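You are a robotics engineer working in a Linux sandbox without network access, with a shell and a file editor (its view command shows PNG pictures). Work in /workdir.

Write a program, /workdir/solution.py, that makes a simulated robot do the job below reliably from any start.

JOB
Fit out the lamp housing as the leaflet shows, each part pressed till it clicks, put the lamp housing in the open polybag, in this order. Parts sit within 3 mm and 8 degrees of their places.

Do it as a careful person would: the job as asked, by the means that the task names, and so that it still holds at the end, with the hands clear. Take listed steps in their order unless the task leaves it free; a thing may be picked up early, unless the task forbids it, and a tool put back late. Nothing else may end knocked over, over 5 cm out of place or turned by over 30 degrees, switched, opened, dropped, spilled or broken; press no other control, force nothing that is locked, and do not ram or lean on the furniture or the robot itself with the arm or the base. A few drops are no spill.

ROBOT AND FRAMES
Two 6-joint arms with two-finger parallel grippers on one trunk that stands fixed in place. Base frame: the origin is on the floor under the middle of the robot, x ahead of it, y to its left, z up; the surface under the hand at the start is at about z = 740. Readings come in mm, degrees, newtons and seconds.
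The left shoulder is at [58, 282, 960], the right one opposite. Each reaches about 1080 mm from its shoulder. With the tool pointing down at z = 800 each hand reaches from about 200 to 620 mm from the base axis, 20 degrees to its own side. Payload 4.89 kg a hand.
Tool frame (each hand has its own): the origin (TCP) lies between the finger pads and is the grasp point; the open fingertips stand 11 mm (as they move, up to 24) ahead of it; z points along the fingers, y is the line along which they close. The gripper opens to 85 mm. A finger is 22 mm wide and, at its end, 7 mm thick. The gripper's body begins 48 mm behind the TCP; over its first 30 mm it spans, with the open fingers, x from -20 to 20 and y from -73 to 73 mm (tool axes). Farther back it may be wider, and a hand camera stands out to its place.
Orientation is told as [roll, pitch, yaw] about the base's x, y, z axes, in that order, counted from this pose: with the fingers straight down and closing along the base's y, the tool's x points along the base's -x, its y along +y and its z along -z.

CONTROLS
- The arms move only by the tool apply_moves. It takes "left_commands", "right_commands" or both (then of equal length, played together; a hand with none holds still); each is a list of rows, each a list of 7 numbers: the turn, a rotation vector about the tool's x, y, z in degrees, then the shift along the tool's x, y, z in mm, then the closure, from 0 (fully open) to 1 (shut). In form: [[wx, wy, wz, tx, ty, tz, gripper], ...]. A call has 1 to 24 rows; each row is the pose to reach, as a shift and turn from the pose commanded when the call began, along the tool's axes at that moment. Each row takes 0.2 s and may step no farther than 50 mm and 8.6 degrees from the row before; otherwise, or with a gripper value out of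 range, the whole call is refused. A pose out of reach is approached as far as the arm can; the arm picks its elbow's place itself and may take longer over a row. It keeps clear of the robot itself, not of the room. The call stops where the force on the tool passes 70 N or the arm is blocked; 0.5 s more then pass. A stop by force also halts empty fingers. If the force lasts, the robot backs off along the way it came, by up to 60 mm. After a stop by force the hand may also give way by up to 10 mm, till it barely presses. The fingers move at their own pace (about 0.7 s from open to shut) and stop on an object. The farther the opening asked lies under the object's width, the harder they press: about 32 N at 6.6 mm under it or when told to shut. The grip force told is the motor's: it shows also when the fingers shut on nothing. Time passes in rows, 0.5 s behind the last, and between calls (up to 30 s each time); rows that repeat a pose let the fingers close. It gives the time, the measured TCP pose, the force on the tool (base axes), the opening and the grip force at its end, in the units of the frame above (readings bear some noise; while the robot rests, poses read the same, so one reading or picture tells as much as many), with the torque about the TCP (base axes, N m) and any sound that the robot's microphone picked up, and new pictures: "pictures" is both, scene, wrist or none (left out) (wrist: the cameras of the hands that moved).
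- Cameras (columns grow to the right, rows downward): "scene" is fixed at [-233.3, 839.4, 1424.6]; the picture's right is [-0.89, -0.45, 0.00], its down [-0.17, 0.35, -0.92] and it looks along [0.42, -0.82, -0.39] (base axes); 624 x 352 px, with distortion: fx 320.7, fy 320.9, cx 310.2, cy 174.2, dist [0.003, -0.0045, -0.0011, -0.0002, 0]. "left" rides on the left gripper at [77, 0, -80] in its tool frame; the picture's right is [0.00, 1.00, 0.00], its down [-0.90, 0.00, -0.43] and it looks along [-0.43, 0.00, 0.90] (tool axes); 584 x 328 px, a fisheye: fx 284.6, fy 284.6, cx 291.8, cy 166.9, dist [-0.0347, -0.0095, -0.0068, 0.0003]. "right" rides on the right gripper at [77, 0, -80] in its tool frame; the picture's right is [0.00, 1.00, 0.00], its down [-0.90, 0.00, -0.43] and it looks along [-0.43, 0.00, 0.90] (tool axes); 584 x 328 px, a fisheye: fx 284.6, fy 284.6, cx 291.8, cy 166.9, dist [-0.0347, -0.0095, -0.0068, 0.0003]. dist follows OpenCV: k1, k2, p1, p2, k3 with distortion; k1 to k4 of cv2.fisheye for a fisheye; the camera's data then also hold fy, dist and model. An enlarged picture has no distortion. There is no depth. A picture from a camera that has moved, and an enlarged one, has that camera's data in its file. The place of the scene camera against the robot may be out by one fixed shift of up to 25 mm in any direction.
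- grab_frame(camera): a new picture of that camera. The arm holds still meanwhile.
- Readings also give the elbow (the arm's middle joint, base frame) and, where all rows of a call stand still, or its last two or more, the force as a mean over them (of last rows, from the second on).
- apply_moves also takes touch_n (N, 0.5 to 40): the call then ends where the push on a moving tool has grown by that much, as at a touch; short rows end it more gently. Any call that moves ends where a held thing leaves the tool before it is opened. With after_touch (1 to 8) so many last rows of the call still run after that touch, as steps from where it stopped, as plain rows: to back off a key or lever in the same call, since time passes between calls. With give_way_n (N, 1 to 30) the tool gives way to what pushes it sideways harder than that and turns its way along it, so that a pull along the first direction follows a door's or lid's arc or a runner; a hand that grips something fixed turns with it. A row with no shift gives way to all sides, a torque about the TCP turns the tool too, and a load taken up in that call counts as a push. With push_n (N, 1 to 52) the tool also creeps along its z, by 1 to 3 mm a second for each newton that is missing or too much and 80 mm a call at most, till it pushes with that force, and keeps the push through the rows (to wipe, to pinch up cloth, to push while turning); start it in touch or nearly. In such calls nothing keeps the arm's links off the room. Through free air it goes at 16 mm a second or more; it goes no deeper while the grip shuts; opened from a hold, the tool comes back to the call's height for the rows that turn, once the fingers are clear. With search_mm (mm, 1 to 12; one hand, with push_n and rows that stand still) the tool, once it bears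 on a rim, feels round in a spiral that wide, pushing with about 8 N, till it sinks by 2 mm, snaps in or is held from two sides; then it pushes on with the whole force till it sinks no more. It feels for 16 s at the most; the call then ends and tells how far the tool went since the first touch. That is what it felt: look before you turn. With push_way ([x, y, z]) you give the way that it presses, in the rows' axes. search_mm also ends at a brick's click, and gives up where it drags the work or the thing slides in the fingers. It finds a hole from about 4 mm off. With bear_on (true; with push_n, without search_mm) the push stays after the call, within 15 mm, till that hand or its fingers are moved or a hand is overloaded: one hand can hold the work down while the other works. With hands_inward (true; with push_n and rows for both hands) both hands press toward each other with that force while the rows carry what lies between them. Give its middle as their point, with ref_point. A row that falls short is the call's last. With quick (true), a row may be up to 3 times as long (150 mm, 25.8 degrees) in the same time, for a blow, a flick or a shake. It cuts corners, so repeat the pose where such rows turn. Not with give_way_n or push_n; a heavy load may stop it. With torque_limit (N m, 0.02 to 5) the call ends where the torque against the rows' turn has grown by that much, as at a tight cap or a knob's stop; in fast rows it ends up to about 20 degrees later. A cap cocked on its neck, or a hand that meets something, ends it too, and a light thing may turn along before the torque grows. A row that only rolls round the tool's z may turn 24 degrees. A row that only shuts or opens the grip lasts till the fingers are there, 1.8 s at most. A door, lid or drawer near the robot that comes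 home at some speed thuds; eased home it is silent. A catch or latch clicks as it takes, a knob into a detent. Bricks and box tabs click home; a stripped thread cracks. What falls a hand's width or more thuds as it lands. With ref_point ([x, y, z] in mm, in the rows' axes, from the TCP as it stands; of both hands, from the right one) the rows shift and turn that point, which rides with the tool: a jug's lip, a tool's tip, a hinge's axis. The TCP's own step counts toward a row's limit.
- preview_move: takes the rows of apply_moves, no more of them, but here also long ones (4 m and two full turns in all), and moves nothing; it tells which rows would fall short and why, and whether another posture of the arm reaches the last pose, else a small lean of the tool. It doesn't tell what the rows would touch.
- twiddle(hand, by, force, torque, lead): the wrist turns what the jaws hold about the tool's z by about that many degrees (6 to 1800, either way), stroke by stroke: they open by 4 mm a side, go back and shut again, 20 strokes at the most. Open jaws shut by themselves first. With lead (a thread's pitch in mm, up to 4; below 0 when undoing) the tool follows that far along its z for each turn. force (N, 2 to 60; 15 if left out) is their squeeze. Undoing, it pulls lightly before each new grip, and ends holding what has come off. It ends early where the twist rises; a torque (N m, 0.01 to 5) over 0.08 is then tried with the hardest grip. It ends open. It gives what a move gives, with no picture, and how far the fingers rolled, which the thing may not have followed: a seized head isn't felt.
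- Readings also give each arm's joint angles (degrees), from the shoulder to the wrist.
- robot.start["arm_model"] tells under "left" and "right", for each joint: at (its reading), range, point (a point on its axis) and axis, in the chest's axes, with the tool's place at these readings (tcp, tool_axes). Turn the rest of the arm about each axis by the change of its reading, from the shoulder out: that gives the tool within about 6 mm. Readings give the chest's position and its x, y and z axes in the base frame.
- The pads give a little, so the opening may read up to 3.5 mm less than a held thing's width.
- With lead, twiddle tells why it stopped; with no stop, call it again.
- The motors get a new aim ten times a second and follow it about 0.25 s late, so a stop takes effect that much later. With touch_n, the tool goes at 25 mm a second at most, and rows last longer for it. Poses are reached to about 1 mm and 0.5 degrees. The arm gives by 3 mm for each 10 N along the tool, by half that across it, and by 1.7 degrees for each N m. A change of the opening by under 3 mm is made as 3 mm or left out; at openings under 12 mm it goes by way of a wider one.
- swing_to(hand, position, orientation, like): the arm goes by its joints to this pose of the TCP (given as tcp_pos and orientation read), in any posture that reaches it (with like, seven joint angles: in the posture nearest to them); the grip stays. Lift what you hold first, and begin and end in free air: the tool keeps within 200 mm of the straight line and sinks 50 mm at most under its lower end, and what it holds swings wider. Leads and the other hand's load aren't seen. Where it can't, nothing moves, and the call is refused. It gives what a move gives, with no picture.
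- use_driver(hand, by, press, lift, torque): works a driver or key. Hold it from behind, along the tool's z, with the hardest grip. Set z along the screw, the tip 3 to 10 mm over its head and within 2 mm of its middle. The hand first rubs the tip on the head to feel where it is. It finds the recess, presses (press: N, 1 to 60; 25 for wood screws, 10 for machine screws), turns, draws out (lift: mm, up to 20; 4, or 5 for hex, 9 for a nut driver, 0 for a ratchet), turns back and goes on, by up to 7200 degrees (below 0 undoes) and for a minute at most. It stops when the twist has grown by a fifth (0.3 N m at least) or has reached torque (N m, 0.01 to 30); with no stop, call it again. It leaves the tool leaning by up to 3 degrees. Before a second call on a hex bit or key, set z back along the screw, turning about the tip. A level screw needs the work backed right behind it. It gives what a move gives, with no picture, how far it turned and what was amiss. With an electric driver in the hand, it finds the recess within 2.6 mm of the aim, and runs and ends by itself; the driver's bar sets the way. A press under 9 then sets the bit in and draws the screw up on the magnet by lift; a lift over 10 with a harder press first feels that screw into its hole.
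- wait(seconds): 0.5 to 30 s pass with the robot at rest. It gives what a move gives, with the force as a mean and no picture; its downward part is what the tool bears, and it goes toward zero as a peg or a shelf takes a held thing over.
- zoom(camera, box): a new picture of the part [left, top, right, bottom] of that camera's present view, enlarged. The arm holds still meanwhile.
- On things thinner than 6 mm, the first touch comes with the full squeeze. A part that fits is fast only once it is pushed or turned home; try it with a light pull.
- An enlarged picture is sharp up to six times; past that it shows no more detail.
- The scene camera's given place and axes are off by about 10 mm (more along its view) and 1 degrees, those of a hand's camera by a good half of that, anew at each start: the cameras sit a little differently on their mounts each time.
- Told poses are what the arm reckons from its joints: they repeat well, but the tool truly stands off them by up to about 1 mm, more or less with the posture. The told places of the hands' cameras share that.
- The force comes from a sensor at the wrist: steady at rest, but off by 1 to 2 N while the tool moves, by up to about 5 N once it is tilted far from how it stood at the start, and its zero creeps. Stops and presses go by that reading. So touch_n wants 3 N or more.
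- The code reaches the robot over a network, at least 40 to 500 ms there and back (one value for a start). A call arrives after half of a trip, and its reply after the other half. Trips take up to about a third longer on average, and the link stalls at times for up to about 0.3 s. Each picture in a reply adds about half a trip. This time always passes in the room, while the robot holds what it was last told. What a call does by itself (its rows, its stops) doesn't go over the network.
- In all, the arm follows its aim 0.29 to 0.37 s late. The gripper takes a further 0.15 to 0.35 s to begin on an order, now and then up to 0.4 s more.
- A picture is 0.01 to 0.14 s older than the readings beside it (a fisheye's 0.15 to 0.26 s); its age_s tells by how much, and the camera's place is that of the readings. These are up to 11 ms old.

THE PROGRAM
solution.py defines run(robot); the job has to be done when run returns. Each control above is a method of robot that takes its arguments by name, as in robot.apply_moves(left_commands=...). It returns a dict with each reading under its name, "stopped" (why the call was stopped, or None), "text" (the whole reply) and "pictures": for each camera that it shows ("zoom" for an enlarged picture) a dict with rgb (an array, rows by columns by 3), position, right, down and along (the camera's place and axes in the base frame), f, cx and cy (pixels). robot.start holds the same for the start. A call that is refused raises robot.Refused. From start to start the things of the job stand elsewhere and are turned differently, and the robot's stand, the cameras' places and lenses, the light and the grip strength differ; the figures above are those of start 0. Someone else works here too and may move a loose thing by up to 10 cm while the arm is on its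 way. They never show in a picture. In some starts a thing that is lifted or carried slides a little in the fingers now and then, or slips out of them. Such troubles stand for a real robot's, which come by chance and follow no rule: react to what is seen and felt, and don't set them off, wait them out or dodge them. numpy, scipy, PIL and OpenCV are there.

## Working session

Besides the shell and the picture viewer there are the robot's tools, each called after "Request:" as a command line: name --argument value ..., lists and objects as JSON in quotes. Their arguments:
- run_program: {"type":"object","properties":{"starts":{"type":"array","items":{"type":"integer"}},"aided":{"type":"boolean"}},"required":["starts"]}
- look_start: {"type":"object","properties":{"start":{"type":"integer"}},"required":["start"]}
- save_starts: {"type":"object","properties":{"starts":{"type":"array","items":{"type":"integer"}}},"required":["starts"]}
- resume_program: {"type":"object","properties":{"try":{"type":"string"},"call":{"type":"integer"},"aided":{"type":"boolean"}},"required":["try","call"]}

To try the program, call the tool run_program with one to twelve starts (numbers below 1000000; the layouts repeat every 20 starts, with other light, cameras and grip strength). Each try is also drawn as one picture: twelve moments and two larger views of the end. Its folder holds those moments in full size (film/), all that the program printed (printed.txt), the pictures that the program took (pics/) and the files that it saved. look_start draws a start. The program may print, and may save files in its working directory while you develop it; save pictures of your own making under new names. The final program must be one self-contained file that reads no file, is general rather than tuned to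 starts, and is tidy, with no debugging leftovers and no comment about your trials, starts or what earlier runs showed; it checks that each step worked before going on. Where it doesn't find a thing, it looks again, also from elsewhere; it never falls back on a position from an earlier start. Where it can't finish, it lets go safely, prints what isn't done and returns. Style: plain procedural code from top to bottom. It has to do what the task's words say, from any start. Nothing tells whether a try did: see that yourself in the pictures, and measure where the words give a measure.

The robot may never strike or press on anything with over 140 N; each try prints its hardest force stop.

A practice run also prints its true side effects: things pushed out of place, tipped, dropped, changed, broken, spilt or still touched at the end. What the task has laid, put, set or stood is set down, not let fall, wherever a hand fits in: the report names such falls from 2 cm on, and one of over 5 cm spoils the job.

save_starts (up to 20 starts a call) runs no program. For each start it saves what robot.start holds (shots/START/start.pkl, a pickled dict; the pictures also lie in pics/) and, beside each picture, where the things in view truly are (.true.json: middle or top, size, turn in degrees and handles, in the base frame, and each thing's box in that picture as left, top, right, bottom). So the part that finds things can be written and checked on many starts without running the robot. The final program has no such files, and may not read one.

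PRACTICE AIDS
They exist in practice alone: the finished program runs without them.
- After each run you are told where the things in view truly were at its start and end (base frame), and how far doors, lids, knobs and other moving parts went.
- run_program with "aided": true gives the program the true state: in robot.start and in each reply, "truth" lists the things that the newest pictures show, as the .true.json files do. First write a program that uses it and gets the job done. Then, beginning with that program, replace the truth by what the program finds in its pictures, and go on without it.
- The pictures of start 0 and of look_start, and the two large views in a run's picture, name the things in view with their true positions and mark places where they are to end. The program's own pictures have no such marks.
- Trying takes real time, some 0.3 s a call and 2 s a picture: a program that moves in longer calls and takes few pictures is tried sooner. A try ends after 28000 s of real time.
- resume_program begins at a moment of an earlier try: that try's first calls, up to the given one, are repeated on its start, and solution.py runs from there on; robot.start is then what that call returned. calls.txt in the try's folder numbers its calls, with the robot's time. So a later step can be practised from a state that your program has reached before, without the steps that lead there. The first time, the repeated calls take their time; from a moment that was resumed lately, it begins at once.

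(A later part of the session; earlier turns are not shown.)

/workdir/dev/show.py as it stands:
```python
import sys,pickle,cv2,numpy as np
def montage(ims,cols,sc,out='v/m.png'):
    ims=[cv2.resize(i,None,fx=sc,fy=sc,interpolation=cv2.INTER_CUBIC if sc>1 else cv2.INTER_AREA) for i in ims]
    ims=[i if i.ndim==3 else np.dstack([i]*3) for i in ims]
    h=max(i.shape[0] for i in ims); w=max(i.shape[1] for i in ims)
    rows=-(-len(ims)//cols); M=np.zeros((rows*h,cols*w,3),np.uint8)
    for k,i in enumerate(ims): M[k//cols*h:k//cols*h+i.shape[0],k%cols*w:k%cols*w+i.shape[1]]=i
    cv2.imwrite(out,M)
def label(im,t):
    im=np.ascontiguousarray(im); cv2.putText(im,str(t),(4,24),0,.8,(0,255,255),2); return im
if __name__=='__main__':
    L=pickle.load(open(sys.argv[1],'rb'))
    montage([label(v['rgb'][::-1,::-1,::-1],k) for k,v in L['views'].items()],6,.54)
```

```bash
cd /workdir && cat src/h_parts.py src/i_plan.py
```

```text
# ---------------------------------------------------------------- the exact pose of a loose part

def top_of(pose):
    """The axis of a part that points up most nearly, in its own frame."""
    axis = np.argmax(abs(pose[2, :3]))
    return np.sign(pose[2, axis]) * np.eye(3)[axis]


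def levelled(pose, top=None):
    """The pose, turned by the least that points this axis of the part up; by default the one most nearly up."""
    top = pose[:3, :3] @ (top_of(pose) if top is None else top)
    upright = turn(np.cross(top, UP) + 1e-12, angle_between(top, UP))
    return shift(pose[:3, 3]) @ upright @ shift(-pose[:3, 3]) @ pose


def resting(kind, pose):
    """The nearest pose in which the part can rest on level ground."""
    top, up = top_of(pose), pose[2, :3]
    if kind == "clip" and top @ UP == -1:
        top = max(unit((0.05, 0, -1)), unit((-0.19, 0, -1)), key=lambda facet: facet @ up)
    if kind == "grommet" and top @ UP == 0:
        top = up
    return levelled(pose, top)


def set_on(floor, kind, pose):
    return shift(0, 0, floor - apply(pose, np.vstack(SHAPES[kind]))[:, 2].min()) @ pose


def ways_to_lie(kind, tumbled):
    if kind == "clip":
        rests, swings = [turn(X, roll) for roll in (90, 270, 0, 180)], range(0, 360, 30)
    elif kind == "grommet":
        rests, swings = ([turn(X, 90), turn(X, 180)], range(0, 360, 45)) if tumbled else ([np.eye(4)], [0])
    else:
        rests, swings = [turn(X, 90), turn(Y, 90)] if tumbled else [np.eye(4)], range(0, 180, 30)
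    return [turn(UP, swing) @ rest for rest in rests for swing in swings]


def colour_at(views, points):
    """The mean tones at the points, from the first view, which is the steepest."""
    return sample(tones(views[0]), [project(views[0], points)])[0].mean(0)


def right_way_round(kind, views, pose):
    """Tells apart the poses of a box that have one outline, by what its faces show."""
    if kind != "driver":
        return pose
    stripe = box(np.linspace(-25, 25, 11), (-13.5,), (11,))
    return max((pose, pose @ turn(UP, 180)), key=lambda guess: colour_at(views, apply(guess, stripe))[0])


def find_pose(kind, views, part):
    """The pose of the part that best explains the views, and how well it does."""
    pieces, best = SHAPES[kind], (0, None)
    for tumbled in (False, True):
        guesses = [set_on(part["floor"], kind, shift(part["middle"]) @ lie) for lie in ways_to_lie(kind, tumbled)]
        free = np.eye(6) if kind == "clip" else np.eye(6)[[0, 1, 2, 5]]
        guesses = [fit_outline(views, pieces, guess, (7, 6, 5, 4, 2), free) for guess in guesses]
        guesses.sort(key=lambda guess: -agreement(views, pieces, guess))
        for guess in guesses[:6]:
            pose = fit_outline(views, pieces, guess, (3, 2, 2, 1, 1, 0.7, 0.7))
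            best = max(best, (agreement(views, pieces, pose), pose), key=lambda pair: pair[0])
        if kind == "clip" or best[0] > 0.9:
            break
    score, pose = best
    if score > 0.5:
        rest = fit_outline(views, pieces, set_on(part["floor"], kind, resting(kind, pose)), (2, 1, 0.7, 0.7), SLIDING)
        if agreement(views, pieces, rest) > score - (0.03 if part["crowded"] else 0.1):
            pose = rest
        pose = right_way_round(kind, views, pose)
    return score, pose


# ---------------------------------------------------------------- planning the next move of a part

HOVER = 40


def grip(kind, top, closing, lean, slide, low):
    """The tool's pose in the frame of a part that lies with the given side up.

    The wrist leans about the closing axis, the middle of the fingertips is slid toward the side that the wrist
    leans to, and their lowest corner stays low mm over the part's bottom.
    """
    z = -apply(turn(closing, lean), top)
    height = low + 11 * abs(np.sin(np.radians(lean))) - SIZES[kind] @ abs(top) / 2
    tips = slide * np.cross(closing, top) + height * top
    return frame(tips - tip_depth(SIZES[kind] @ abs(closing)) * z, closing, z)


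def fitting_holds(kind):
    """Grips that leave the part's lower side free to enter its seat."""
    if kind == "clip":
        return [{"cost": 0, "grip": grip(kind, UP, Y, -23.5, 5.7, 1)}]
    low = {"grommet": 8.5, "block": 7}.get(kind, 8)
    return [{"cost": abs(lean) / 6, "grip": grip(kind, UP, X, lean, -lean / 6, low - abs(lean) / 12)}
            for lean in (0, -12, 12)]


def rolling_holds(kind, top):
    """Grips to roll the part toward upright: it is let go when tipped, and settles by itself from there."""
    holds = []
    for axis in [Y, -Y] if top @ UP else [np.cross(UP, top)]:
        height, across = SIZES[kind] @ abs(top), SIZES[kind] @ abs(np.cross(axis, top))
        if kind != "clip":
            inset = min(height, across, 22) - 9.5
            ways = [(-42, inset - across / 2, height - inset - 7.4, 85, 90)]
        elif top @ UP:
            ways = [(lean, 0, low, 108, 180) for low in (1, 2.2) for lean in (-61, -45, -53)]
        else:
            ways = [(lean, slide, low, roll, 90) for low in (1, 2.2)
                    for lean, slide, roll in ((0, -4.9, 50), (-10, -4.7, 54), (10, -5, 48))]
        holds += [{"cost": 4 + rank / 3, "grip": grip(kind, top, axis, lean, slide, low),
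                   "tipped": turn(axis, roll), "settled": turn(axis, full)}
                  for rank, (lean, slide, low, roll, full) in enumerate(ways)]
    return holds


def carrying_holds(kind, top):
    """Grips to move the part as it lies to where there is more room."""
    holds = []
    for closing in np.eye(3)[top == 0]:
        across, lowest = SIZES[kind] @ abs(np.cross(closing, top)), max(1, SIZES[kind] @ abs(top) - 15)
        for lean, slide, higher in product((0, -25, 25), (0, -6, 6, -12, 12, -18, 18), (0, 2.5)):
            if abs(slide) < across / 2 + 3:
                holds.append({"cost": 12 + abs(lean) / 25 + abs(slide) / 8 + higher / 2 + 20 / across,
                              "grip": grip(kind, top, closing, lean, slide - lean / 4, lowest + higher),
                              "tipped": np.eye(4), "settled": np.eye(4)})
    return holds


def ways_to_hold(kind, pose, carrying=True):
    """All holds on a part at this pose, each with the camera on either side, the cheapest first."""
    top = top_of(pose)
    if top @ UP < 1:
        holds = rolling_holds(kind, top)
    else:
        holds = fitting_holds(kind) if angle_between(pose[2, :3], UP) < 7 else []
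    if carrying:
        holds += carrying_holds(kind, top)
    ways = []
    twists = range(0, 360, 20) if kind == "grommet" and top @ UP == 1 else (0,)
    for hold, twist, spin, (margin, extra) in product(holds, twists, (0, 180), ((5, 0), (2.5, 2))):
        width = SIZES[kind] @ abs(hold["grip"][:3, 1])
        ways.append(dict(hold, kind=kind, pose=pose @ turn(UP, twist), grip=hold["grip"] @ turn(UP, spin),
                         width=width, opening=width + 2 * margin, cost=hold["cost"] + extra))
    return sorted(ways, key=lambda way: way["cost"])


def strain(hand, way, pose, ignore=()):
    """How awkward it is to hold the part this way at this pose; infinite if it cannot be done."""
    tool = pose @ way["grip"]
    reach = min(spare_reach(hand, tool), spare_reach(hand, shift(0, 0, HOVER) @ tool))
    if reach < 4 or any(room(hand, tool, way[width], ignore) < 0.3 for width in ("opening", "width")):
        return np.inf
    return max(0, 4 - room(hand, shift(0, 0, 4) @ tool, way["opening"], ignore)) + max(0, 25 - reach) / 10


def best_seat(hand, way, seats):
    """The strain of the easiest of the seats for a part held this way, its number, and the part's place in it."""
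    twists = (0,) if way["kind"] in ("clip", "driver") else (0, 180)
    places = [(number, seat @ turn(UP, twist)) for number, seat in seats.items() for twist in twists]
    return min(((strain(hand, way, things["housing"] @ place, ["housing"]), number, place) for number, place in places),
               key=lambda entry: entry[0])


def free_spots():
    """Bare places on the bench as (cost, point), the best first."""
    points, space = map_points()[::25, ::25].reshape(-1, 3), bench["space"][::25, ::25].ravel()
    costs = np.maximum(0, 55 - space) / 8 + norm(points - things["housing"][:3, 3], axis=1) / 200
    costs += np.maximum(0, 160 - bench["inland"][::25, ::25].ravel()) / 40 + np.maximum(0, points[:, 0] - 700) / 100
    costs += 100 * (space < 30)
    spots = []
    for index in np.argsort(costs)[:np.sum(costs < 100)]:
        if all(norm(points[index] - point) > 40 for _, point in spots):
            spots.append((costs[index], points[index]))
    return spots[:24]


def next_step(kind, pose, seats):
    """The cost of the next step from this pose without carrying the part again, and the hand for it."""
    best = (np.inf, None)
    for way, hand in product(ways_to_hold(kind, pose, carrying=False), HANDS):
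        if way["cost"] < best[0]:
            cost = way["cost"] + strain(hand, way, way["pose"])
            if cost < best[0] and "tipped" not in way:
                cost += best_seat(hand, way, seats)[0]
            best = min(best, (cost, hand), key=lambda entry: entry[0])
    return best


def best_spot(hand, way, seats):
    """Where to set down a part held this way: the cost, the part's pose then, and the hand to take it next."""
    kind, lying = way["kind"], shift(-way["pose"][:3, 3]) @ levelled(way["pose"])
    least = 0 if top_of(lying @ way["settled"]) @ UP == 1 else 4
    best = (np.inf, None, hand)
    for (cost, point), swing in product(free_spots(), range(0, 360, 30)):
        if cost + least + 0.5 >= best[0]:
            break
        place = shift(point) @ turn(UP, swing) @ lying
        goal = set_on(TABLE, kind, place @ way["tipped"])
        cost += strain(hand, way, shift(0, 0, 2) @ goal)
        if cost + least < best[0]:
            onward, next_hand = next_step(kind, set_on(TABLE, kind, place @ way["settled"]), seats)
            best = min(best, (cost + min(onward, 20), goal, next_hand or hand), key=lambda entry: entry[0])
    return best


def plan_move(kind, part, pose, seats, seen_by, whim):
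    """The best way to take the part, with its hand and its seat or spot, or None. Whim varies the choice."""
    chance = np.random.default_rng(whim)
    ways = [dict(way, hand=hand, cost=way["cost"] + 2 * (hand != seen_by) + whim * chance.random())
            for way, hand in product(ways_to_hold(kind, pose), HANDS)]
    feasible = []
    for way in sorted(ways, key=lambda way: way["cost"]):
        if len(feasible) > 3 and way["cost"] >= sorted(found["cost"] for found in feasible)[3]:
            break
        way["cost"] += strain(way["hand"], way, way["pose"], [part["name"]])
        if way["cost"] < np.inf and "tipped" not in way:
            cost, way["number"], way["seat"] = best_seat(way["hand"], way, seats)
            way["cost"] += cost
        if way["cost"] < np.inf:
            feasible.append(way)
    for way in sorted(feasible, key=lambda way: way["cost"]):
        if "seat" not in way:
            _, way["goal"], way["next hand"] = best_spot(way["hand"], way, seats)
        if "seat" in way or way["goal"] is not None:
            return way
    return None
```

```bash
cd /workdir && cat src/j_search.py src/k_hands.py src/l_job.py
```

```text
# ---------------------------------------------------------------- looking around

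# Where each hand looks to map the bench: the offset from the housing, the distance and the elevation.
TILES = [("right", 0, -290, 430, 88), ("right", 120, -30, 430, 72), ("right", -120, -30, 430, 80),
         ("left", -90, 150, 400, 80), ("left", 120, 150, 400, 72), ("left", 120, 400, 400, 72), ("left", -90, 400, 400, 80)]
# The distance, azimuth and elevation of the views of the housing that show how a camera sits on its mount.
MOUNT_VIEWS = [(250, 0, 64), (180, 75, 60), (180, -75, 60), (180, 0, 46), (200, 20, 85)]


def find_housing(robot):
    """Finds the housing roughly, as the one large white disc on the bench."""
    for hand, x, y in (("right", 660, 0), ("left", 660, 120), ("right", 600, -200), ("left", 600, 300)):
        view = look(robot, hand, np.array([x, y, TABLE]), 1000, 480, 0, 76)
        cool, _, light = log_colours(view).transpose(2, 0, 1)
        white = light + 1.5 * cool
        white = np.where(fingers_in(view), 0, white - np.median(white))
        likeness, pose = match(view, white, DISC, shift(x, y, TABLE + 50), 260)
        if likeness > 0.7:
            things["housing"] = shift(pose[:2, 3], TABLE + HOUSING_HEIGHT)
            add_obstacle("housing", HOUSING + NEST, things["housing"])
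            return True
    return False


def photograph_bench(robot, swing=0):
    return [look(robot, hand, np.array([*(things["housing"][:2, 3] + (x, y)), TABLE]), 240, distance, swing, elevation)
            for hand, x, y, distance, elevation in TILES]


def map_bench(views):
    """Draws the map and finds the leaflet, the bag and the rack. Returns whether all three were seen."""
    for hand in HANDS:
        colours = np.vstack([log_colours(view)[::4, ::4].reshape(-1, 3) for view in views if view["hand"] == hand])
        cameras[hand]["bench hue"] = np.median(colours[colours[:, 0] < np.percentile(colours[:, 0], 55), :2], axis=0)
    for name, pieces, find in (("leaflet", LEAFLET, find_leaflet), ("bag", BAG, find_bag), ("rack", RACK, find_rack)):
        things.pop(name, None)
        new_map(views)
        likeness, pose = find(views)
        if likeness < 0.55:
            return False
        things[name] = pose
        add_obstacle(name, pieces, pose)
    read_map()
    return True


def calibrate(robot, hand):
    """Learns the camera's true mount and the housing's exact pose. Returns whether that worked."""
    for swing in (0, 15, -15):
        views = [look(robot, hand, things["housing"][:3, 3], 85, distance, azimuth + swing, elevation)
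                 for distance, azimuth, elevation in MOUNT_VIEWS]
        things["housing"] = match(views[0], brightness(views[0]), DECK, things["housing"], 20, range(0, 360, 3))[1]
        if solve_mount(views):
            add_obstacle("housing", HOUSING + NEST, things["housing"])
            return True
    return False


def survey(robot):
    """Finds everything on the bench. Returns whether that worked."""
    add_obstacle("unseen", [box((500, 1600), (-700, 800), (0, 265))], shift(0, 0, TABLE))
    if not find_housing(robot):
        return False
    add_obstacle("unseen", [box((100, 900), (-700, 800), (0, 265))], shift(things["housing"][:2, 3], TABLE))
    for swing in (0, 20, -20):
        views = photograph_bench(robot, swing)
        if map_bench(views):
            del obstacles["unseen"]
            return all(calibrate(robot, hand) for hand in HANDS) and map_bench(views)
    return False


def nearest_hand(point):
    return min(HANDS, key=lambda hand: norm(point - arm_base(hand)))


def likeliest_part(kind, search):
    """The entry of the map that is most likely a part of this kind, or None."""
    def misfit(part):
        doubts = sum(norm(part["middle"] - place) < 20 for place in search["doubts"])
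        away = 0 if search["near"] is None else min(0.5, norm(part["middle"] - search["near"]) / 300)
        return 2 * part["misfits"][kind] - min(part["misfits"].values()) + 0.5 * doubts + away

    part = min(bench["parts"], key=misfit, default=None)
    return part if part and misfit(part) < 1.3 + 0.6 * search["surveys"] else None


def find_part(robot, kind, search):
    """Looks for a part of this kind: first from above, then closely. Returns its entry in the map and its pose."""
    if search["near"] is None:
        part = likeliest_part(kind, search)
        if part is None:
            search["surveys"] += 1
            draw_map(photograph_bench(robot, 20 * (search["surveys"] % 3 - 1)))
            read_map()
            return None, None
        search.update(near=part["middle"], hand=nearest_hand(part["middle"]))
    hand = search["hand"]
    draw_map([look(robot, hand, search["near"], 170, 300, 0, 86)])
    read_map()
    part = likeliest_part(kind, search)
    if part is None or norm(part["middle"] - search["near"]) > 130:
        search["near"] = None
        return None, None
    swing = 30 * (len(search["doubts"]) % 3)
    views = [marked(look(robot, hand, part["middle"], 55, 180, azimuth + swing, elevation), kind)
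             for azimuth, elevation in ((0, 86), (-55, 56), (55, 56))]
    score, pose = find_pose(kind, views, part)
    if score < (0.72 if kind == "clip" else 0.85):
        search["doubts"].append(part["middle"])
        return None, None
    search["near"] = part["middle"]
    return part, pose


def still_there(robot, hand, kind, pose):
    view = marked(photograph(robot, hand, pose[:3, 3], 55), kind)
    likeness = view["like"][silhouette(view, SHAPES[kind], pose) > 0]
    return np.sum(likeness < 0.3) < 0.3 * np.sum(likeness >= 0)


def look_at_housing(robot, hand):
    """Measures the housing's pose anew, as it can slide on its nest. Returns whether that worked."""
    pose = measure_housing(photograph(robot, hand, things["housing"][:3, 3], 100), things["housing"])
    for azimuth in (0, 40, -40):
        if pose is None:
            view = look(robot, hand, things["housing"][:3, 3], 100, 230, azimuth, 68)
            pose = measure_housing(view, match(view, brightness(view), DECK, things["housing"], 30, range(-21, 22, 3))[1])
    if pose is not None:
        things["housing"] = pose
    return pose is not None


# ---------------------------------------------------------------- taking, setting down and pressing home

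def holds(hand, width):
    return abs(readings[hand + "_opening"] - width) < 4 and readings[hand + "_opening"] > 1.5


def let_go(robot, hand, opening):
    set_jaws(robot, hand, opening)
    loads.pop(hand, None)
    rise(robot, hand, HOVER)


def take(robot, way):
    """Grips the part and lifts it. Returns whether it is held; the way's grip is then the one really made."""
    hand, kind, goal = way["hand"], way["kind"], way["pose"] @ way["grip"]
    set_jaws(robot, hand, way["opening"])
    if go_to(robot, hand, shift(0, 0, HOVER) @ goal) or not still_there(robot, hand, kind, way["pose"]):
        return False
    lower(robot, hand, goal, 14, 5, 0)
    if height_over(hand, goal) < 2.5:
        set_jaws(robot, hand, 0)
    if jaws[hand] or not holds(hand, way["width"]):
        let_go(robot, hand, way["opening"])
        return False
    missed = (inv(goal) @ tool_pose(hand))[:3, 3]
    way["grip"] = way["grip"] @ shift(missed[0], 0, missed[2])
    loads[hand] = apply(inv(way["grip"]), np.vstack(SHAPES[kind]))
    rise(robot, hand, HOVER)
    return True


def set_down(robot, way, pose):
    """Lowers the held part at this pose until it or a finger touches the bench, and lets go."""
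    hand, goal = way["hand"], pose @ way["grip"]
    go_to(robot, hand, shift(0, 0, HOVER) @ goal)
    if holds(hand, way["width"]):
        lower(robot, hand, goal, 12, -8)
    let_go(robot, hand, way["opening"] + 4)


def enter_seat(robot, way):
    """Feels the held part into its seat. Returns the tool's final pose if only the last press is left, or None."""
    hand = way["hand"]
    start = 20 if way["kind"] == "cover" else 11
    for x, y in ((0, 0), (0, 0), (1, 0), (-1, 0), (0, 1), (0, -1), (2, 0), (-2, 0), (0, 2), (0, -2)):
        goal = things["housing"] @ shift(x, y, 0) @ way["seat"] @ way["grip"]
        move(robot, hand, shift(0, 0, start + 5) @ goal, stride=15)
        lower(robot, hand, goal, start, start - 2, start - 3.5, -3)
        if not holds(hand, way["width"]):
            return None
        if height_over(hand, goal) < 3.4:
            return goal
    return None


def press(robot, hand, goal):
    """Presses straight down, a little harder each time, until the part clicks. Returns whether it did."""
    step = shift(tool_pose(hand)[:3, :3].T @ (-1.5 * UP))
    unloaded, clicked, count = readings[hand + "_wrist_force"][2], False, 0
    while not clicked and count < 20 and height_over(hand, goal) > -3.5:
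        reply = play(robot, hand, [step] * 2)
        clicked, count = "snap" in reply["text"], count + 1
        if reply[hand + "_wrist_force"][2] - unloaded > 36:
            break
    eased = max(0, readings[hand + "_wrist_force"][2] - unloaded) / 3.2
    play(robot, hand, [shift(-eased * step[:3, 3])] * 2)
    return clicked


def press_home(robot, way):
    """Carries the held part to its seat and presses it in. Returns whether it clicked; if not, it is lifted again."""
    hand = way["hand"]
    go_to(robot, hand, shift(0, 0, 60) @ things["housing"] @ way["seat"] @ way["grip"])
    if not holds(hand, way["width"]) or not look_at_housing(robot, hand):
        return False
    go_to(robot, hand, shift(0, 0, 50) @ things["housing"] @ way["seat"] @ way["grip"])
    goal = enter_seat(robot, way)
    if goal is not None and press(robot, hand, goal):
        let_go(robot, hand, way["width"] + 9)
        return True
    rise(robot, hand, 50)
    return False


# ---------------------------------------------------------------- the job

def fit_part(robot, kind, seats):
    """Fits a part of this kind into one of the free seats and strikes that seat off. Returns whether it is in."""
    search, failures = {"near": None, "hand": None, "doubts": [], "surveys": 0}, 0
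    for _ in range(24):
        part, pose = find_part(robot, kind, search)
        if part is None:
            continue
        way = plan_move(kind, part, pose, seats, search["hand"], failures)
        if way is None:
            search["doubts"].append(part["middle"])
            continue
        if way["hand"] != search["hand"]:
            search["hand"] = way["hand"]
            continue
        if not take(robot, way):
            failures += 1
            continue
        wipe_from_map(part)
        if "seat" in way:
            if press_home(robot, way):
                del seats[way["number"]]
                return True
            failures += 1
            way.update(tipped=np.eye(4), settled=np.eye(4))
            _, way["goal"], way["next hand"] = best_spot(way["hand"], way, seats)
        set_down(robot, way, way["goal"])
        search.update(near=np.array([*tool_pose(way["hand"])[:2, 3], TABLE]), hand=way["next hand"])
    return False


def bag_housing(robot):
    """Lifts the housing by its tab and sets it down in the bag. Returns whether it stands there."""
    hand = nearest_hand(things["bag"][:3, 3])
    set_jaws(robot, hand, 16)
    likeness, pose = find_bag([look(robot, hand, things["bag"][:3, 3], 240, 430, 0, 88)])
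    if likeness < 0.55:
        return False
    things["bag"] = pose
    tab = shift(0, -40, 29.4) @ turn(Y, 180)
    go_to(robot, hand, shift(0, 0, 60) @ things["housing"] @ tab)
    if not look_at_housing(robot, hand):
        return False
    goal = things["housing"] @ tab
    go_to(robot, hand, shift(0, 0, 40) @ goal)
    lower(robot, hand, goal, 20, 0)
    set_jaws(robot, hand, 0)
    move(robot, hand, shift(0, 0, 10) @ goal, stride=4)
    move(robot, hand, shift(0, 0, 115) @ goal, stride=15)
    place = shift(things["bag"][:2, 3], TABLE + 42) @ tab
    move(robot, hand, shift(0, 0, 143) @ place, stride=20, rest=2)
    lower(robot, hand, place, 30, -10)
    set_jaws(robot, hand, 16)
    rise(robot, hand, 180)
    return True


def run(robot):
    begin(robot)
    steps = ["clip", "clip", "grommet", "block", "cover", "driver"]
    seats = {kind: dict(enumerate(places)) for kind, places in SEATS.items()}
    if survey(robot):
        while steps and fit_part(robot, steps[0], seats[steps[0]]):
            steps.pop(0)
    if steps:
        print("Not done: fitting the " + ", ".join(steps) + ", and bagging the housing.")
    elif not bag_housing(robot):
        print("Not done: bagging the housing.")
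    for hand in HANDS:
        park(robot, hand)
```

```bash
cd /workdir; cat dev/trace.py; cat dev/ev.py; cat dev/tr.sh
```

```text
# ======== dev trace
import pickle, time
np.set_printoptions(precision=1,suppress=True,linewidth=200)
LOG={'views':[],'events':[]}; TRUTH={}
OUT=open('trace.txt','w')
def say(*a): print('%6.1f'%readings['clock'],*a,file=OUT,flush=True)
def note_truth(r):
    if r.get('truth'):
        for name in {t['name'] for t in r['truth']}: TRUTH[name]=[t for t in r['truth'] if t['name']==name]
def wrap(name):
    def deco(f):
        old=globals()[name]; globals()[name]=lambda *a,**k: f(old,*a,**k)
    return deco
@wrap('play')
def _(old,robot,hand,steps,**o):
    r=old(robot,hand,steps,**o); LOG['calls']=LOG.get('calls',0)+1
    extra=[l for l in r['text'].split('\n') if not l.startswith(('left_','right_','chest','clock')) and 'allow a turn' not in l and 'changed by as much' not in l]
    if extra: say('   !',hand,tool_pose(hand)[:3,3],'F',r[hand+'_wrist_force'],'o',r[hand+'_opening'],extra)
    return r
@wrap('photograph')
def _(old,robot,hand,target,radius):
    got={}
    class Spy:
        def zoom(self,**k): got.update(robot.zoom(**k)); return got
    v=old(Spy(),hand,target,radius); v['truth']=got.get('truth'); LOG['calls']=LOG.get('calls',0)+1
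    v['n']=len(LOG['views']); LOG['views'].append(dict(v,rgb=cv2.imencode('.png',v['rgb'])[1],clock=readings['clock'],call=LOG['calls'])); return v
@wrap('viewpoint')
def _(old,*a):
    p=old(*a)
    if p is None: say('NO VIEWPOINT',a)
    return p
def snapshot(): return pickle.loads(pickle.dumps(dict(things=things,cameras=cameras,obstacles={k:[h.points for h in v] for k,v in obstacles.items()})))
@wrap('survey')
def _(old,robot):
    ok=old(robot); say('survey',ok,{k:(v[:2,3].round().tolist(),round(heading(v[:3,0]))) for k,v in things.items()},[(min(p['misfits'],key=p['misfits'].get),p['middle'][:2].round().tolist()) for p in bench.get('parts',[])]); return ok
@wrap('find_pose')
def _(old,kind,views,part):
    s,P=old(kind,views,part); LOG['events'].append(('pose',kind,[v['n'] for v in views],part,s,P,snapshot()))
    say('pose',kind,views[0]['hand'],'%.2f'%s,None if P is None else (P[:3,3],(P[2,:3]*100).round(),round(heading(P[:3,0]))),'views',[v['n'] for v in views],'call',LOG['calls']); return s,P
@wrap('plan_move')
def _(old,*a):
    w=old(*a)
    if w is None: say('NO PLAN')
    else: say('plan','%s cost %.1f close %s tilt %.0f open +%.0f %s'%(w['hand'],w['cost'],'xyz'[np.argmax(abs(w['grip'][:3,1]))],angle_between((w['pose']@w['grip'])[:3,2],-UP),w['opening']-w['width'],'SEAT %d'%w['number'] if 'seat' in w else 'roll %.0f to %s next %s'%(norm(rotation_vector(w['tipped'])),w['goal'][:2,3].round(),w['next hand'])))
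    return w
@wrap('still_there')
def _(old,robot,hand,kind,pose):
    ok=old(robot,hand,kind,pose); LOG['events'].append(('there',kind,[len(LOG['views'])-1],None,ok,pose,snapshot()))
    if not ok: say('NOT THERE view',len(LOG['views'])-1)
    return ok
@wrap('take')
def _(old,robot,way):
    g=way['grip']; ok=old(robot,way); h=way['hand']; say('take' if ok else 'TAKE FAILED','o',readings[h+'_opening'],'grip N',readings[h+'_finger_force'],'missed',(inv(g)@way['grip'])[:3,3],'call',LOG['calls']); return ok
@wrap('look_at_housing')
def _(old,robot,hand):
    H=things['housing']; n=len(LOG['views']); ok=old(robot,hand); D=inv(H)@things['housing']
    LOG['events'].append(('housing',LOG.get('kind'),list(range(n,len(LOG['views']))),None,ok,LOG.get('grip'),snapshot()))
    say('housing',ok,D[:2,3],'%.1f'%heading(D[:3,0]),'views',list(range(n,len(LOG['views'])))); return ok
@wrap('lower')
def _(old,robot,hand,goal,*hs):
    r=old(robot,hand,goal,*hs)
    if hand in loads or jaws[hand]==0 or r: say('   lower',tool_pose(hand)[:3,3]-goal[:3,3],'F',readings[hand+'_wrist_force'],'touch' if r else 'free')
    return r
@wrap('press')
def _(old,robot,hand,goal):
    r=old(robot,hand,goal); say('press' if r else 'PRESS FAILED',tool_pose(hand)[:3,3]-goal[:3,3],'F',readings[hand+'_wrist_force']); return r
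@wrap('press_home')
def _(old,robot,way):
    LOG['kind'],LOG['grip']=way['kind'],way['grip']; r=old(robot,way); LOG['kind']=None
    if not r: say('SEAT FAILED')
    return r
@wrap('run')
def _(old,robot):
    try: old(robot)
    finally:
        say('END cpu %.0f'%time.process_time(),'calls',LOG.get('calls')); pickle.dump(LOG,open('log.pkl','wb'))
import sys,pickle,glob,time
sys.path.insert(0,'dev')
from show import *
exec(''.join(open(f).read() for f in sorted(glob.glob('src/[a-y]_*.py'))))
np.set_printoptions(precision=2,suppress=True,linewidth=170)
def bgr(v): return np.ascontiguousarray(v['rgb'][...,::-1])
def overlay(v,pieces,pose,im=None,col=(0,255,0)):
    if im is None: im=(255*(bgr(v)/255)**.7).astype(np.uint8)
    for u,w in project(v,outline(v,pieces,pose,200)[0]): cv2.circle(im,(int(round(u)),int(round(w))),1,col,-1)
    return im
def getlog(r,s): return pickle.load(open(f'runs/{r:03d}_start{s}/log.pkl','rb'))
def view(L,n):
    v=dict(L['views'][n]); v['rgb']=cv2.imdecode(v['rgb'],1); return v
def restore(snap):
    things.clear(); things.update(snap['things']); cameras.update(snap['cameras']); obstacles.clear()
    for k,v in snap['obstacles'].items(): obstacles[k]=[ConvexHull(p) for p in v]
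def crop(v,im,p,r):
    u,w=project(v,p); h=r*v['f']/norm(p-v['told'][:3,3])
    return cv2.warpAffine(im,np.float32([[150/h,0,150-u*150/h],[0,150/h,150-w*150/h]]),(300,300),flags=cv2.INTER_CUBIC)
def show(L,e,tag=''):
    what,kind,ns,part,s,P,snap=e; restore(snap); out=[]
    for n in ns:
        v=view(L,n)
        if what=='housing':
            if kind is None: out.append(label(cv2.resize(bgr(v),(300,300)),f'{tag}{n}')); continue
            pose=v['tool']@inv(P)
        else: pose=P if P is not None else shift(part['middle'])
        out.append(label(crop(v,overlay(v,SHAPES[kind],pose),pose[:3,3],48 if kind=='driver' else 34),f'{tag}{n}'))
    return out
if __name__=='__main__':
    ims=[]
    for a in sys.argv[1:]:
        r,s,sel=a.split(':'); L=getlog(int(r),s)
        for e in L['events']:
            if sel==e[0] or sel==e[0]+e[1].__str__() or any(str(n) in sel.split(',') for n in e[2]): ims+=show(L,e,s+'/')
    montage(ims,min(6,len(ims)),1)
#!/bin/sh
# tr.sh RUN START [from] [to] : compact trace
awk -v a=${3:-0} -v b=${4:-99999} '$1+0>=a && $1+0<=b' runs/0$1_start$2/trace.txt | sed -e 's/array(//g; s/\])/]/g; s/  */ /g; s/\[ /[/g; s/ \]/]/g; s/; the commanded pose is now the measured one//' | awk '/lower/{sub(/F \[.*\] touch/,"");sub(/ *[0-9.]* lower/,"");printf "%s", $0; l=1; next} {if(l)print ""; l=0; print}' | cut -c1-${W:-220}
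```

```bash
cd /workdir && grep -h "heard" runs/021_start*/trace.txt | sed -e 's/.*\[\(.\)\(heard[^]]*\)\].*/\2/' | sed -e "s/.*heard/heard/" | sort | uniq -c; grep -l pop runs/*/trace.txt; grep -n -B12 -A8 "pop" runs/021_start48/trace.txt | cut -c1-220; ls runs/021_start48; cat dev/sub.py
```

```text
      1 heard: pop'
     55 heard: snap'
runs/021_start48/trace.txt
56- 579.8    lower [-0.5 -0.1  9.2] F [-0.9, -0.1, 0.1] touch
57- 584.9    lower [0.3 0.  9.3] F [-0.6, -0.1, 0.2] touch
58- 590.0    lower [-0.6  0.  10. ] F [-1.0, -0.8, 0.2] touch
59- 595.3    lower [-0.2  0.1 10. ] F [-0.7, 0.2, 0.7] touch
60- 597.2 SEAT FAILED
61- 610.5    lower [ 0.3 -0.1  5.2] F [-0.6, 0.1, 0.7] touch
62- 632.6 pose driver right 0.99 (array([670.5, 104.4, 751. ]), array([ -0.,   0., 100.]), 77) views [66, 67, 68] call 343
63- 632.6 plan right cost 0.9 close x tilt 0 open +10 SEAT 0
64- 649.2 take o 66.1 grip N 33.6 missed [ 0.3 -0.  -0.4] call 351
65- 657.3 housing True [0.1 0.2] -0.5 views [70]
66- 666.2    ! right [647.  -50.7 838.6] F [-0.4, 0.4, -1.9] o 66.1 ['heard: snap']
67- 666.2    lower [ 0.5 -0.3  2.8] F [-0.4, 0.4, -1.9] touch
68: 684.8    ! right [646.7 -50.8 833.9] F [-0.3, 0.2, 1.4] o 66.1 ['heard: pop']
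69- 684.8 PRESS FAILED [ 0.2 -0.4 -1.9] F [-0.3, 0.2, 1.4]
70- 686.8 SEAT FAILED
71- 700.6    lower [ 0.2 -0.3 -3.1] F [-0.3, 0.5, 0.7] touch
72- 730.1 pose driver left 0.99 (array([673.5, 103.9, 751. ]), array([  0.,  -0., 100.]), 77) views [72, 73, 74] call 393
73- 730.1 plan left cost 0.5 close x tilt 0 open +10 SEAT 0
74- 745.7 take o 66.1 grip N 33.7 missed [-0.5  0.  -0. ] call 401
75- 760.1 housing True [-0.6  0.4] -0.2 views [76, 77]
76- 774.2    lower [ 0.3 -0.8  3.7] F [-1.0, 0.1, -0.7] touch
calls.txt
film
film.png
log.pkl
pics
printed.txt
solution.py
trace.txt
def sub(path, old, new):
    s=open(path).read(); assert s.count(old)==1,(path,old,s.count(old)); open(path,'w').write(s.replace(old,new))
```

```bash
cd /workdir && W=260 sh dev/tr.sh 21 41 | head -80
```

```text
 98.8 survey True {'housing': ([763.0, -100.0], 0), 'leaflet': ([1003.0, -3.0], -4), 'bag': ([767.0, -387.0], 0), 'rack': ([660.0, 140.0], 0)} [('driver', [943.0, 138.0], ('clip', [905.0, 322.0], ('grommet', [871.0, -56.0], ('cover', [873.0, 53.0], ('block', [
 125.1 pose clip left 0.92 ([629.7, 4.1, 746.9], [0., 100., 0.], -108) views [24, 25, 26] call 61
 125.1 plan left cost 4.0 close x tilt 0 open +10 roll 50 to [748. 105.] next left
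 142.4 take o 40.3 grip N 32.5 missed [0.4 0. -0.] call 69
 [0.2 -0.4 0.9] 
 169.6 pose clip left 0.92 ([750.4, 105.9, 744.1], [-0., 0., 100.], -44) views [29, 30, 31] call 82
 169.6 plan left cost 0.0 close y tilt 23 open +10 SEAT 0
 186.8 take o 13.4 grip N 33.3 missed [-0.3 0. -0.4] call 90
 192.2 housing True [-1. -0.3] -0.3 views [33]
 [0.1 -0.2 3.4] 
 208.3 ! left [762. -6.9 814.9] F [-4.3, 1.6, 19.0] o 13.4 ['heard: snap']
 209.5 press [0.2 -0. 2.3] F [0.2, -0.8, 5.0]
 227.2 pose clip left 0.93 ([903.2, 321.4, 746.9], [0., 100., -0.], 65) views [35, 36, 37] call 116
 227.2 plan left cost 4.0 close x tilt 0 open +10 roll 50 to [748. 105.] next right
 244.4 take o 40.3 grip N 33.2 missed [0. 0. -0.] call 124
 [0.4 -0.1 1.2] 
 276.4 pose clip right 0.93 ([750.8, 107.4, 744.1], [-0., 0., 100.], -23) views [40, 41, 42] call 138
 276.4 plan right cost 0.0 close y tilt 23 open +10 SEAT 1
 294.4 take o 13.4 grip N 32.3 missed [0.4 0. -0.1] call 146
 300.4 housing True [0.9 1.5] 0.5 views [44]
 [0.7 -0.1 13.4]  [-0.5 -0.2 13.3]  [0. -0.1 12.9]  [0.2 0.4 13.4]  [0.1 0.2 13.9]  [0.5 0. 0.2] 
 327.7 ! right [763.5 -192.3 811.5] F [-6.3, -0.6, 17.8] o 13.4 ['heard: snap']
 328.8 press [0.3 0. -1.2] F [-2.2, 0.3, 3.0]
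 347.3 pose grommet right 0.92 ([867.8, -58.4, 749.3], [0., 0., 100.], 1) views [46, 47, 48] call 181
 347.3 plan right cost 0.0 close x tilt 0 open +10 SEAT 0
 362.5 take o 17.9 grip N 33.1 missed [-0.2 0. -0.3] call 189
 365.6 housing True [0.8 0.] 0.2 views [50]
 [0.2 0.2 1.3] 
 382.9 ! right [763.7 -98.6 836.6] F [-5.4, -2.9, 21.6] o 17.9 ['heard: snap']
 384.0 press [0.3 -0. 0.2] F [-0.5, -1.0, 2.8]
 404.7 pose block left 0.90 ([832.7, 240.1, 748.], [0., -0., 100.], 47) views [52, 53, 54] call 217
 404.7 plan left cost 0.0 close x tilt 0 open +10 SEAT 0
 421.1 take o 30.1 grip N 33.2 missed [0.1 0. 0.1] call 225
 425.9 housing True [-1. -0.1] -0.4 views [56]
 [0.1 -0.8 2.9] 
 444.1 ! left [728. -99.4 840.3] F [-3.5, 2.6, 19.6] o 30.1 ['heard: snap']
 445.2 press [-0.1 -0.4 0.] F [0.7, -0.5, 2.8]
 460.7 pose cover left 0.97 ([870.4, 52. , 751.], [-0., 0., 100.], 58) views [58, 59, 60] call 253
 460.7 plan left cost 0.2 close x tilt 0 open +10 SEAT 0
 476.5 take o 41.9 grip N 31.9 missed [0. 0. -0.1] call 261
 480.5 housing True [0.7 -0.4] 0.0 views [62]
 [0. 0.2 1.3] 
 498.7 ! left [729. -99.2 840.4] F [-4.2, 3.2, 20.3] o 41.6 ['heard: snap']
 499.8 press [0.2 0.1 0.2] F [-0.7, 1.2, 4.1]
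 516.2 pose driver left 0.99 ([938. , 136.5, 751.], [0., -0., 100.], 124) views [64, 65, 66] call 288
 516.2 plan left cost 13.3 close y tilt 25 open +10 roll 0 to [773. 105.] next right
 531.8 take o 32.0 grip N 32.9 missed [-0.2 0. -0.1] call 296
 [0.2 0.6 0.1] 
 574.2 pose driver right 0.99 ([773.7, 106.2, 751.], [0., 0., 100.], -176) views [69, 70, 71] call 312
 574.2 plan right cost 0.0 close x tilt 0 open +10 SEAT 0
 593.5 take o 65.9 grip N 32.5 missed [0.1 0. -0.1] call 321
 598.0 housing True [0.8 0.1] 0.8 views [73]
 [0.6 0.5 4.6]  [0.5 -0.6 3.4]  [0.3 0.2 3.9]  [0.5 0.4 4.]  [-0. 0.7 5.1]  [-0.1 0.1 3.6]  [0.1 0.3 5.3]  [0.8 -0.6 5.7]  [-0.7 -0.1 6.7]  [-0.1 0.6 4.6] 
 663.8 SEAT FAILED
 [0.2 0.2 1.9] 
 699.9 pose driver left 0.98 ([772.1, 79.8, 751.], [0., -0., 100.], -176) views [75, 76, 77] call 389
 699.9 plan left cost 2.3 close x tilt 12 open +10 SEAT 0
 717.6 take o 65.9 grip N 32.6 missed [0. 0. 0.3] call 397
 722.4 housing True [-0.8 -1.8] -0.1 views [79]
 [0.7 -0.5 3.9]  [0.2 0.1 3.] 
 745.0 ! left [794.6 -100.1 837.5] F [-0.9, 3.2, 15.7] o 65.9 ['heard: snap']
 746.1 press [0.3 0.2 1.5] F [-1.2, 1.2, 6.1]
 763.9 housing True [1.5 0.8] 0.2 views [81]
 [0.1 0.4 -2.2] 
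 804.1 END cpu 44 calls 439
```

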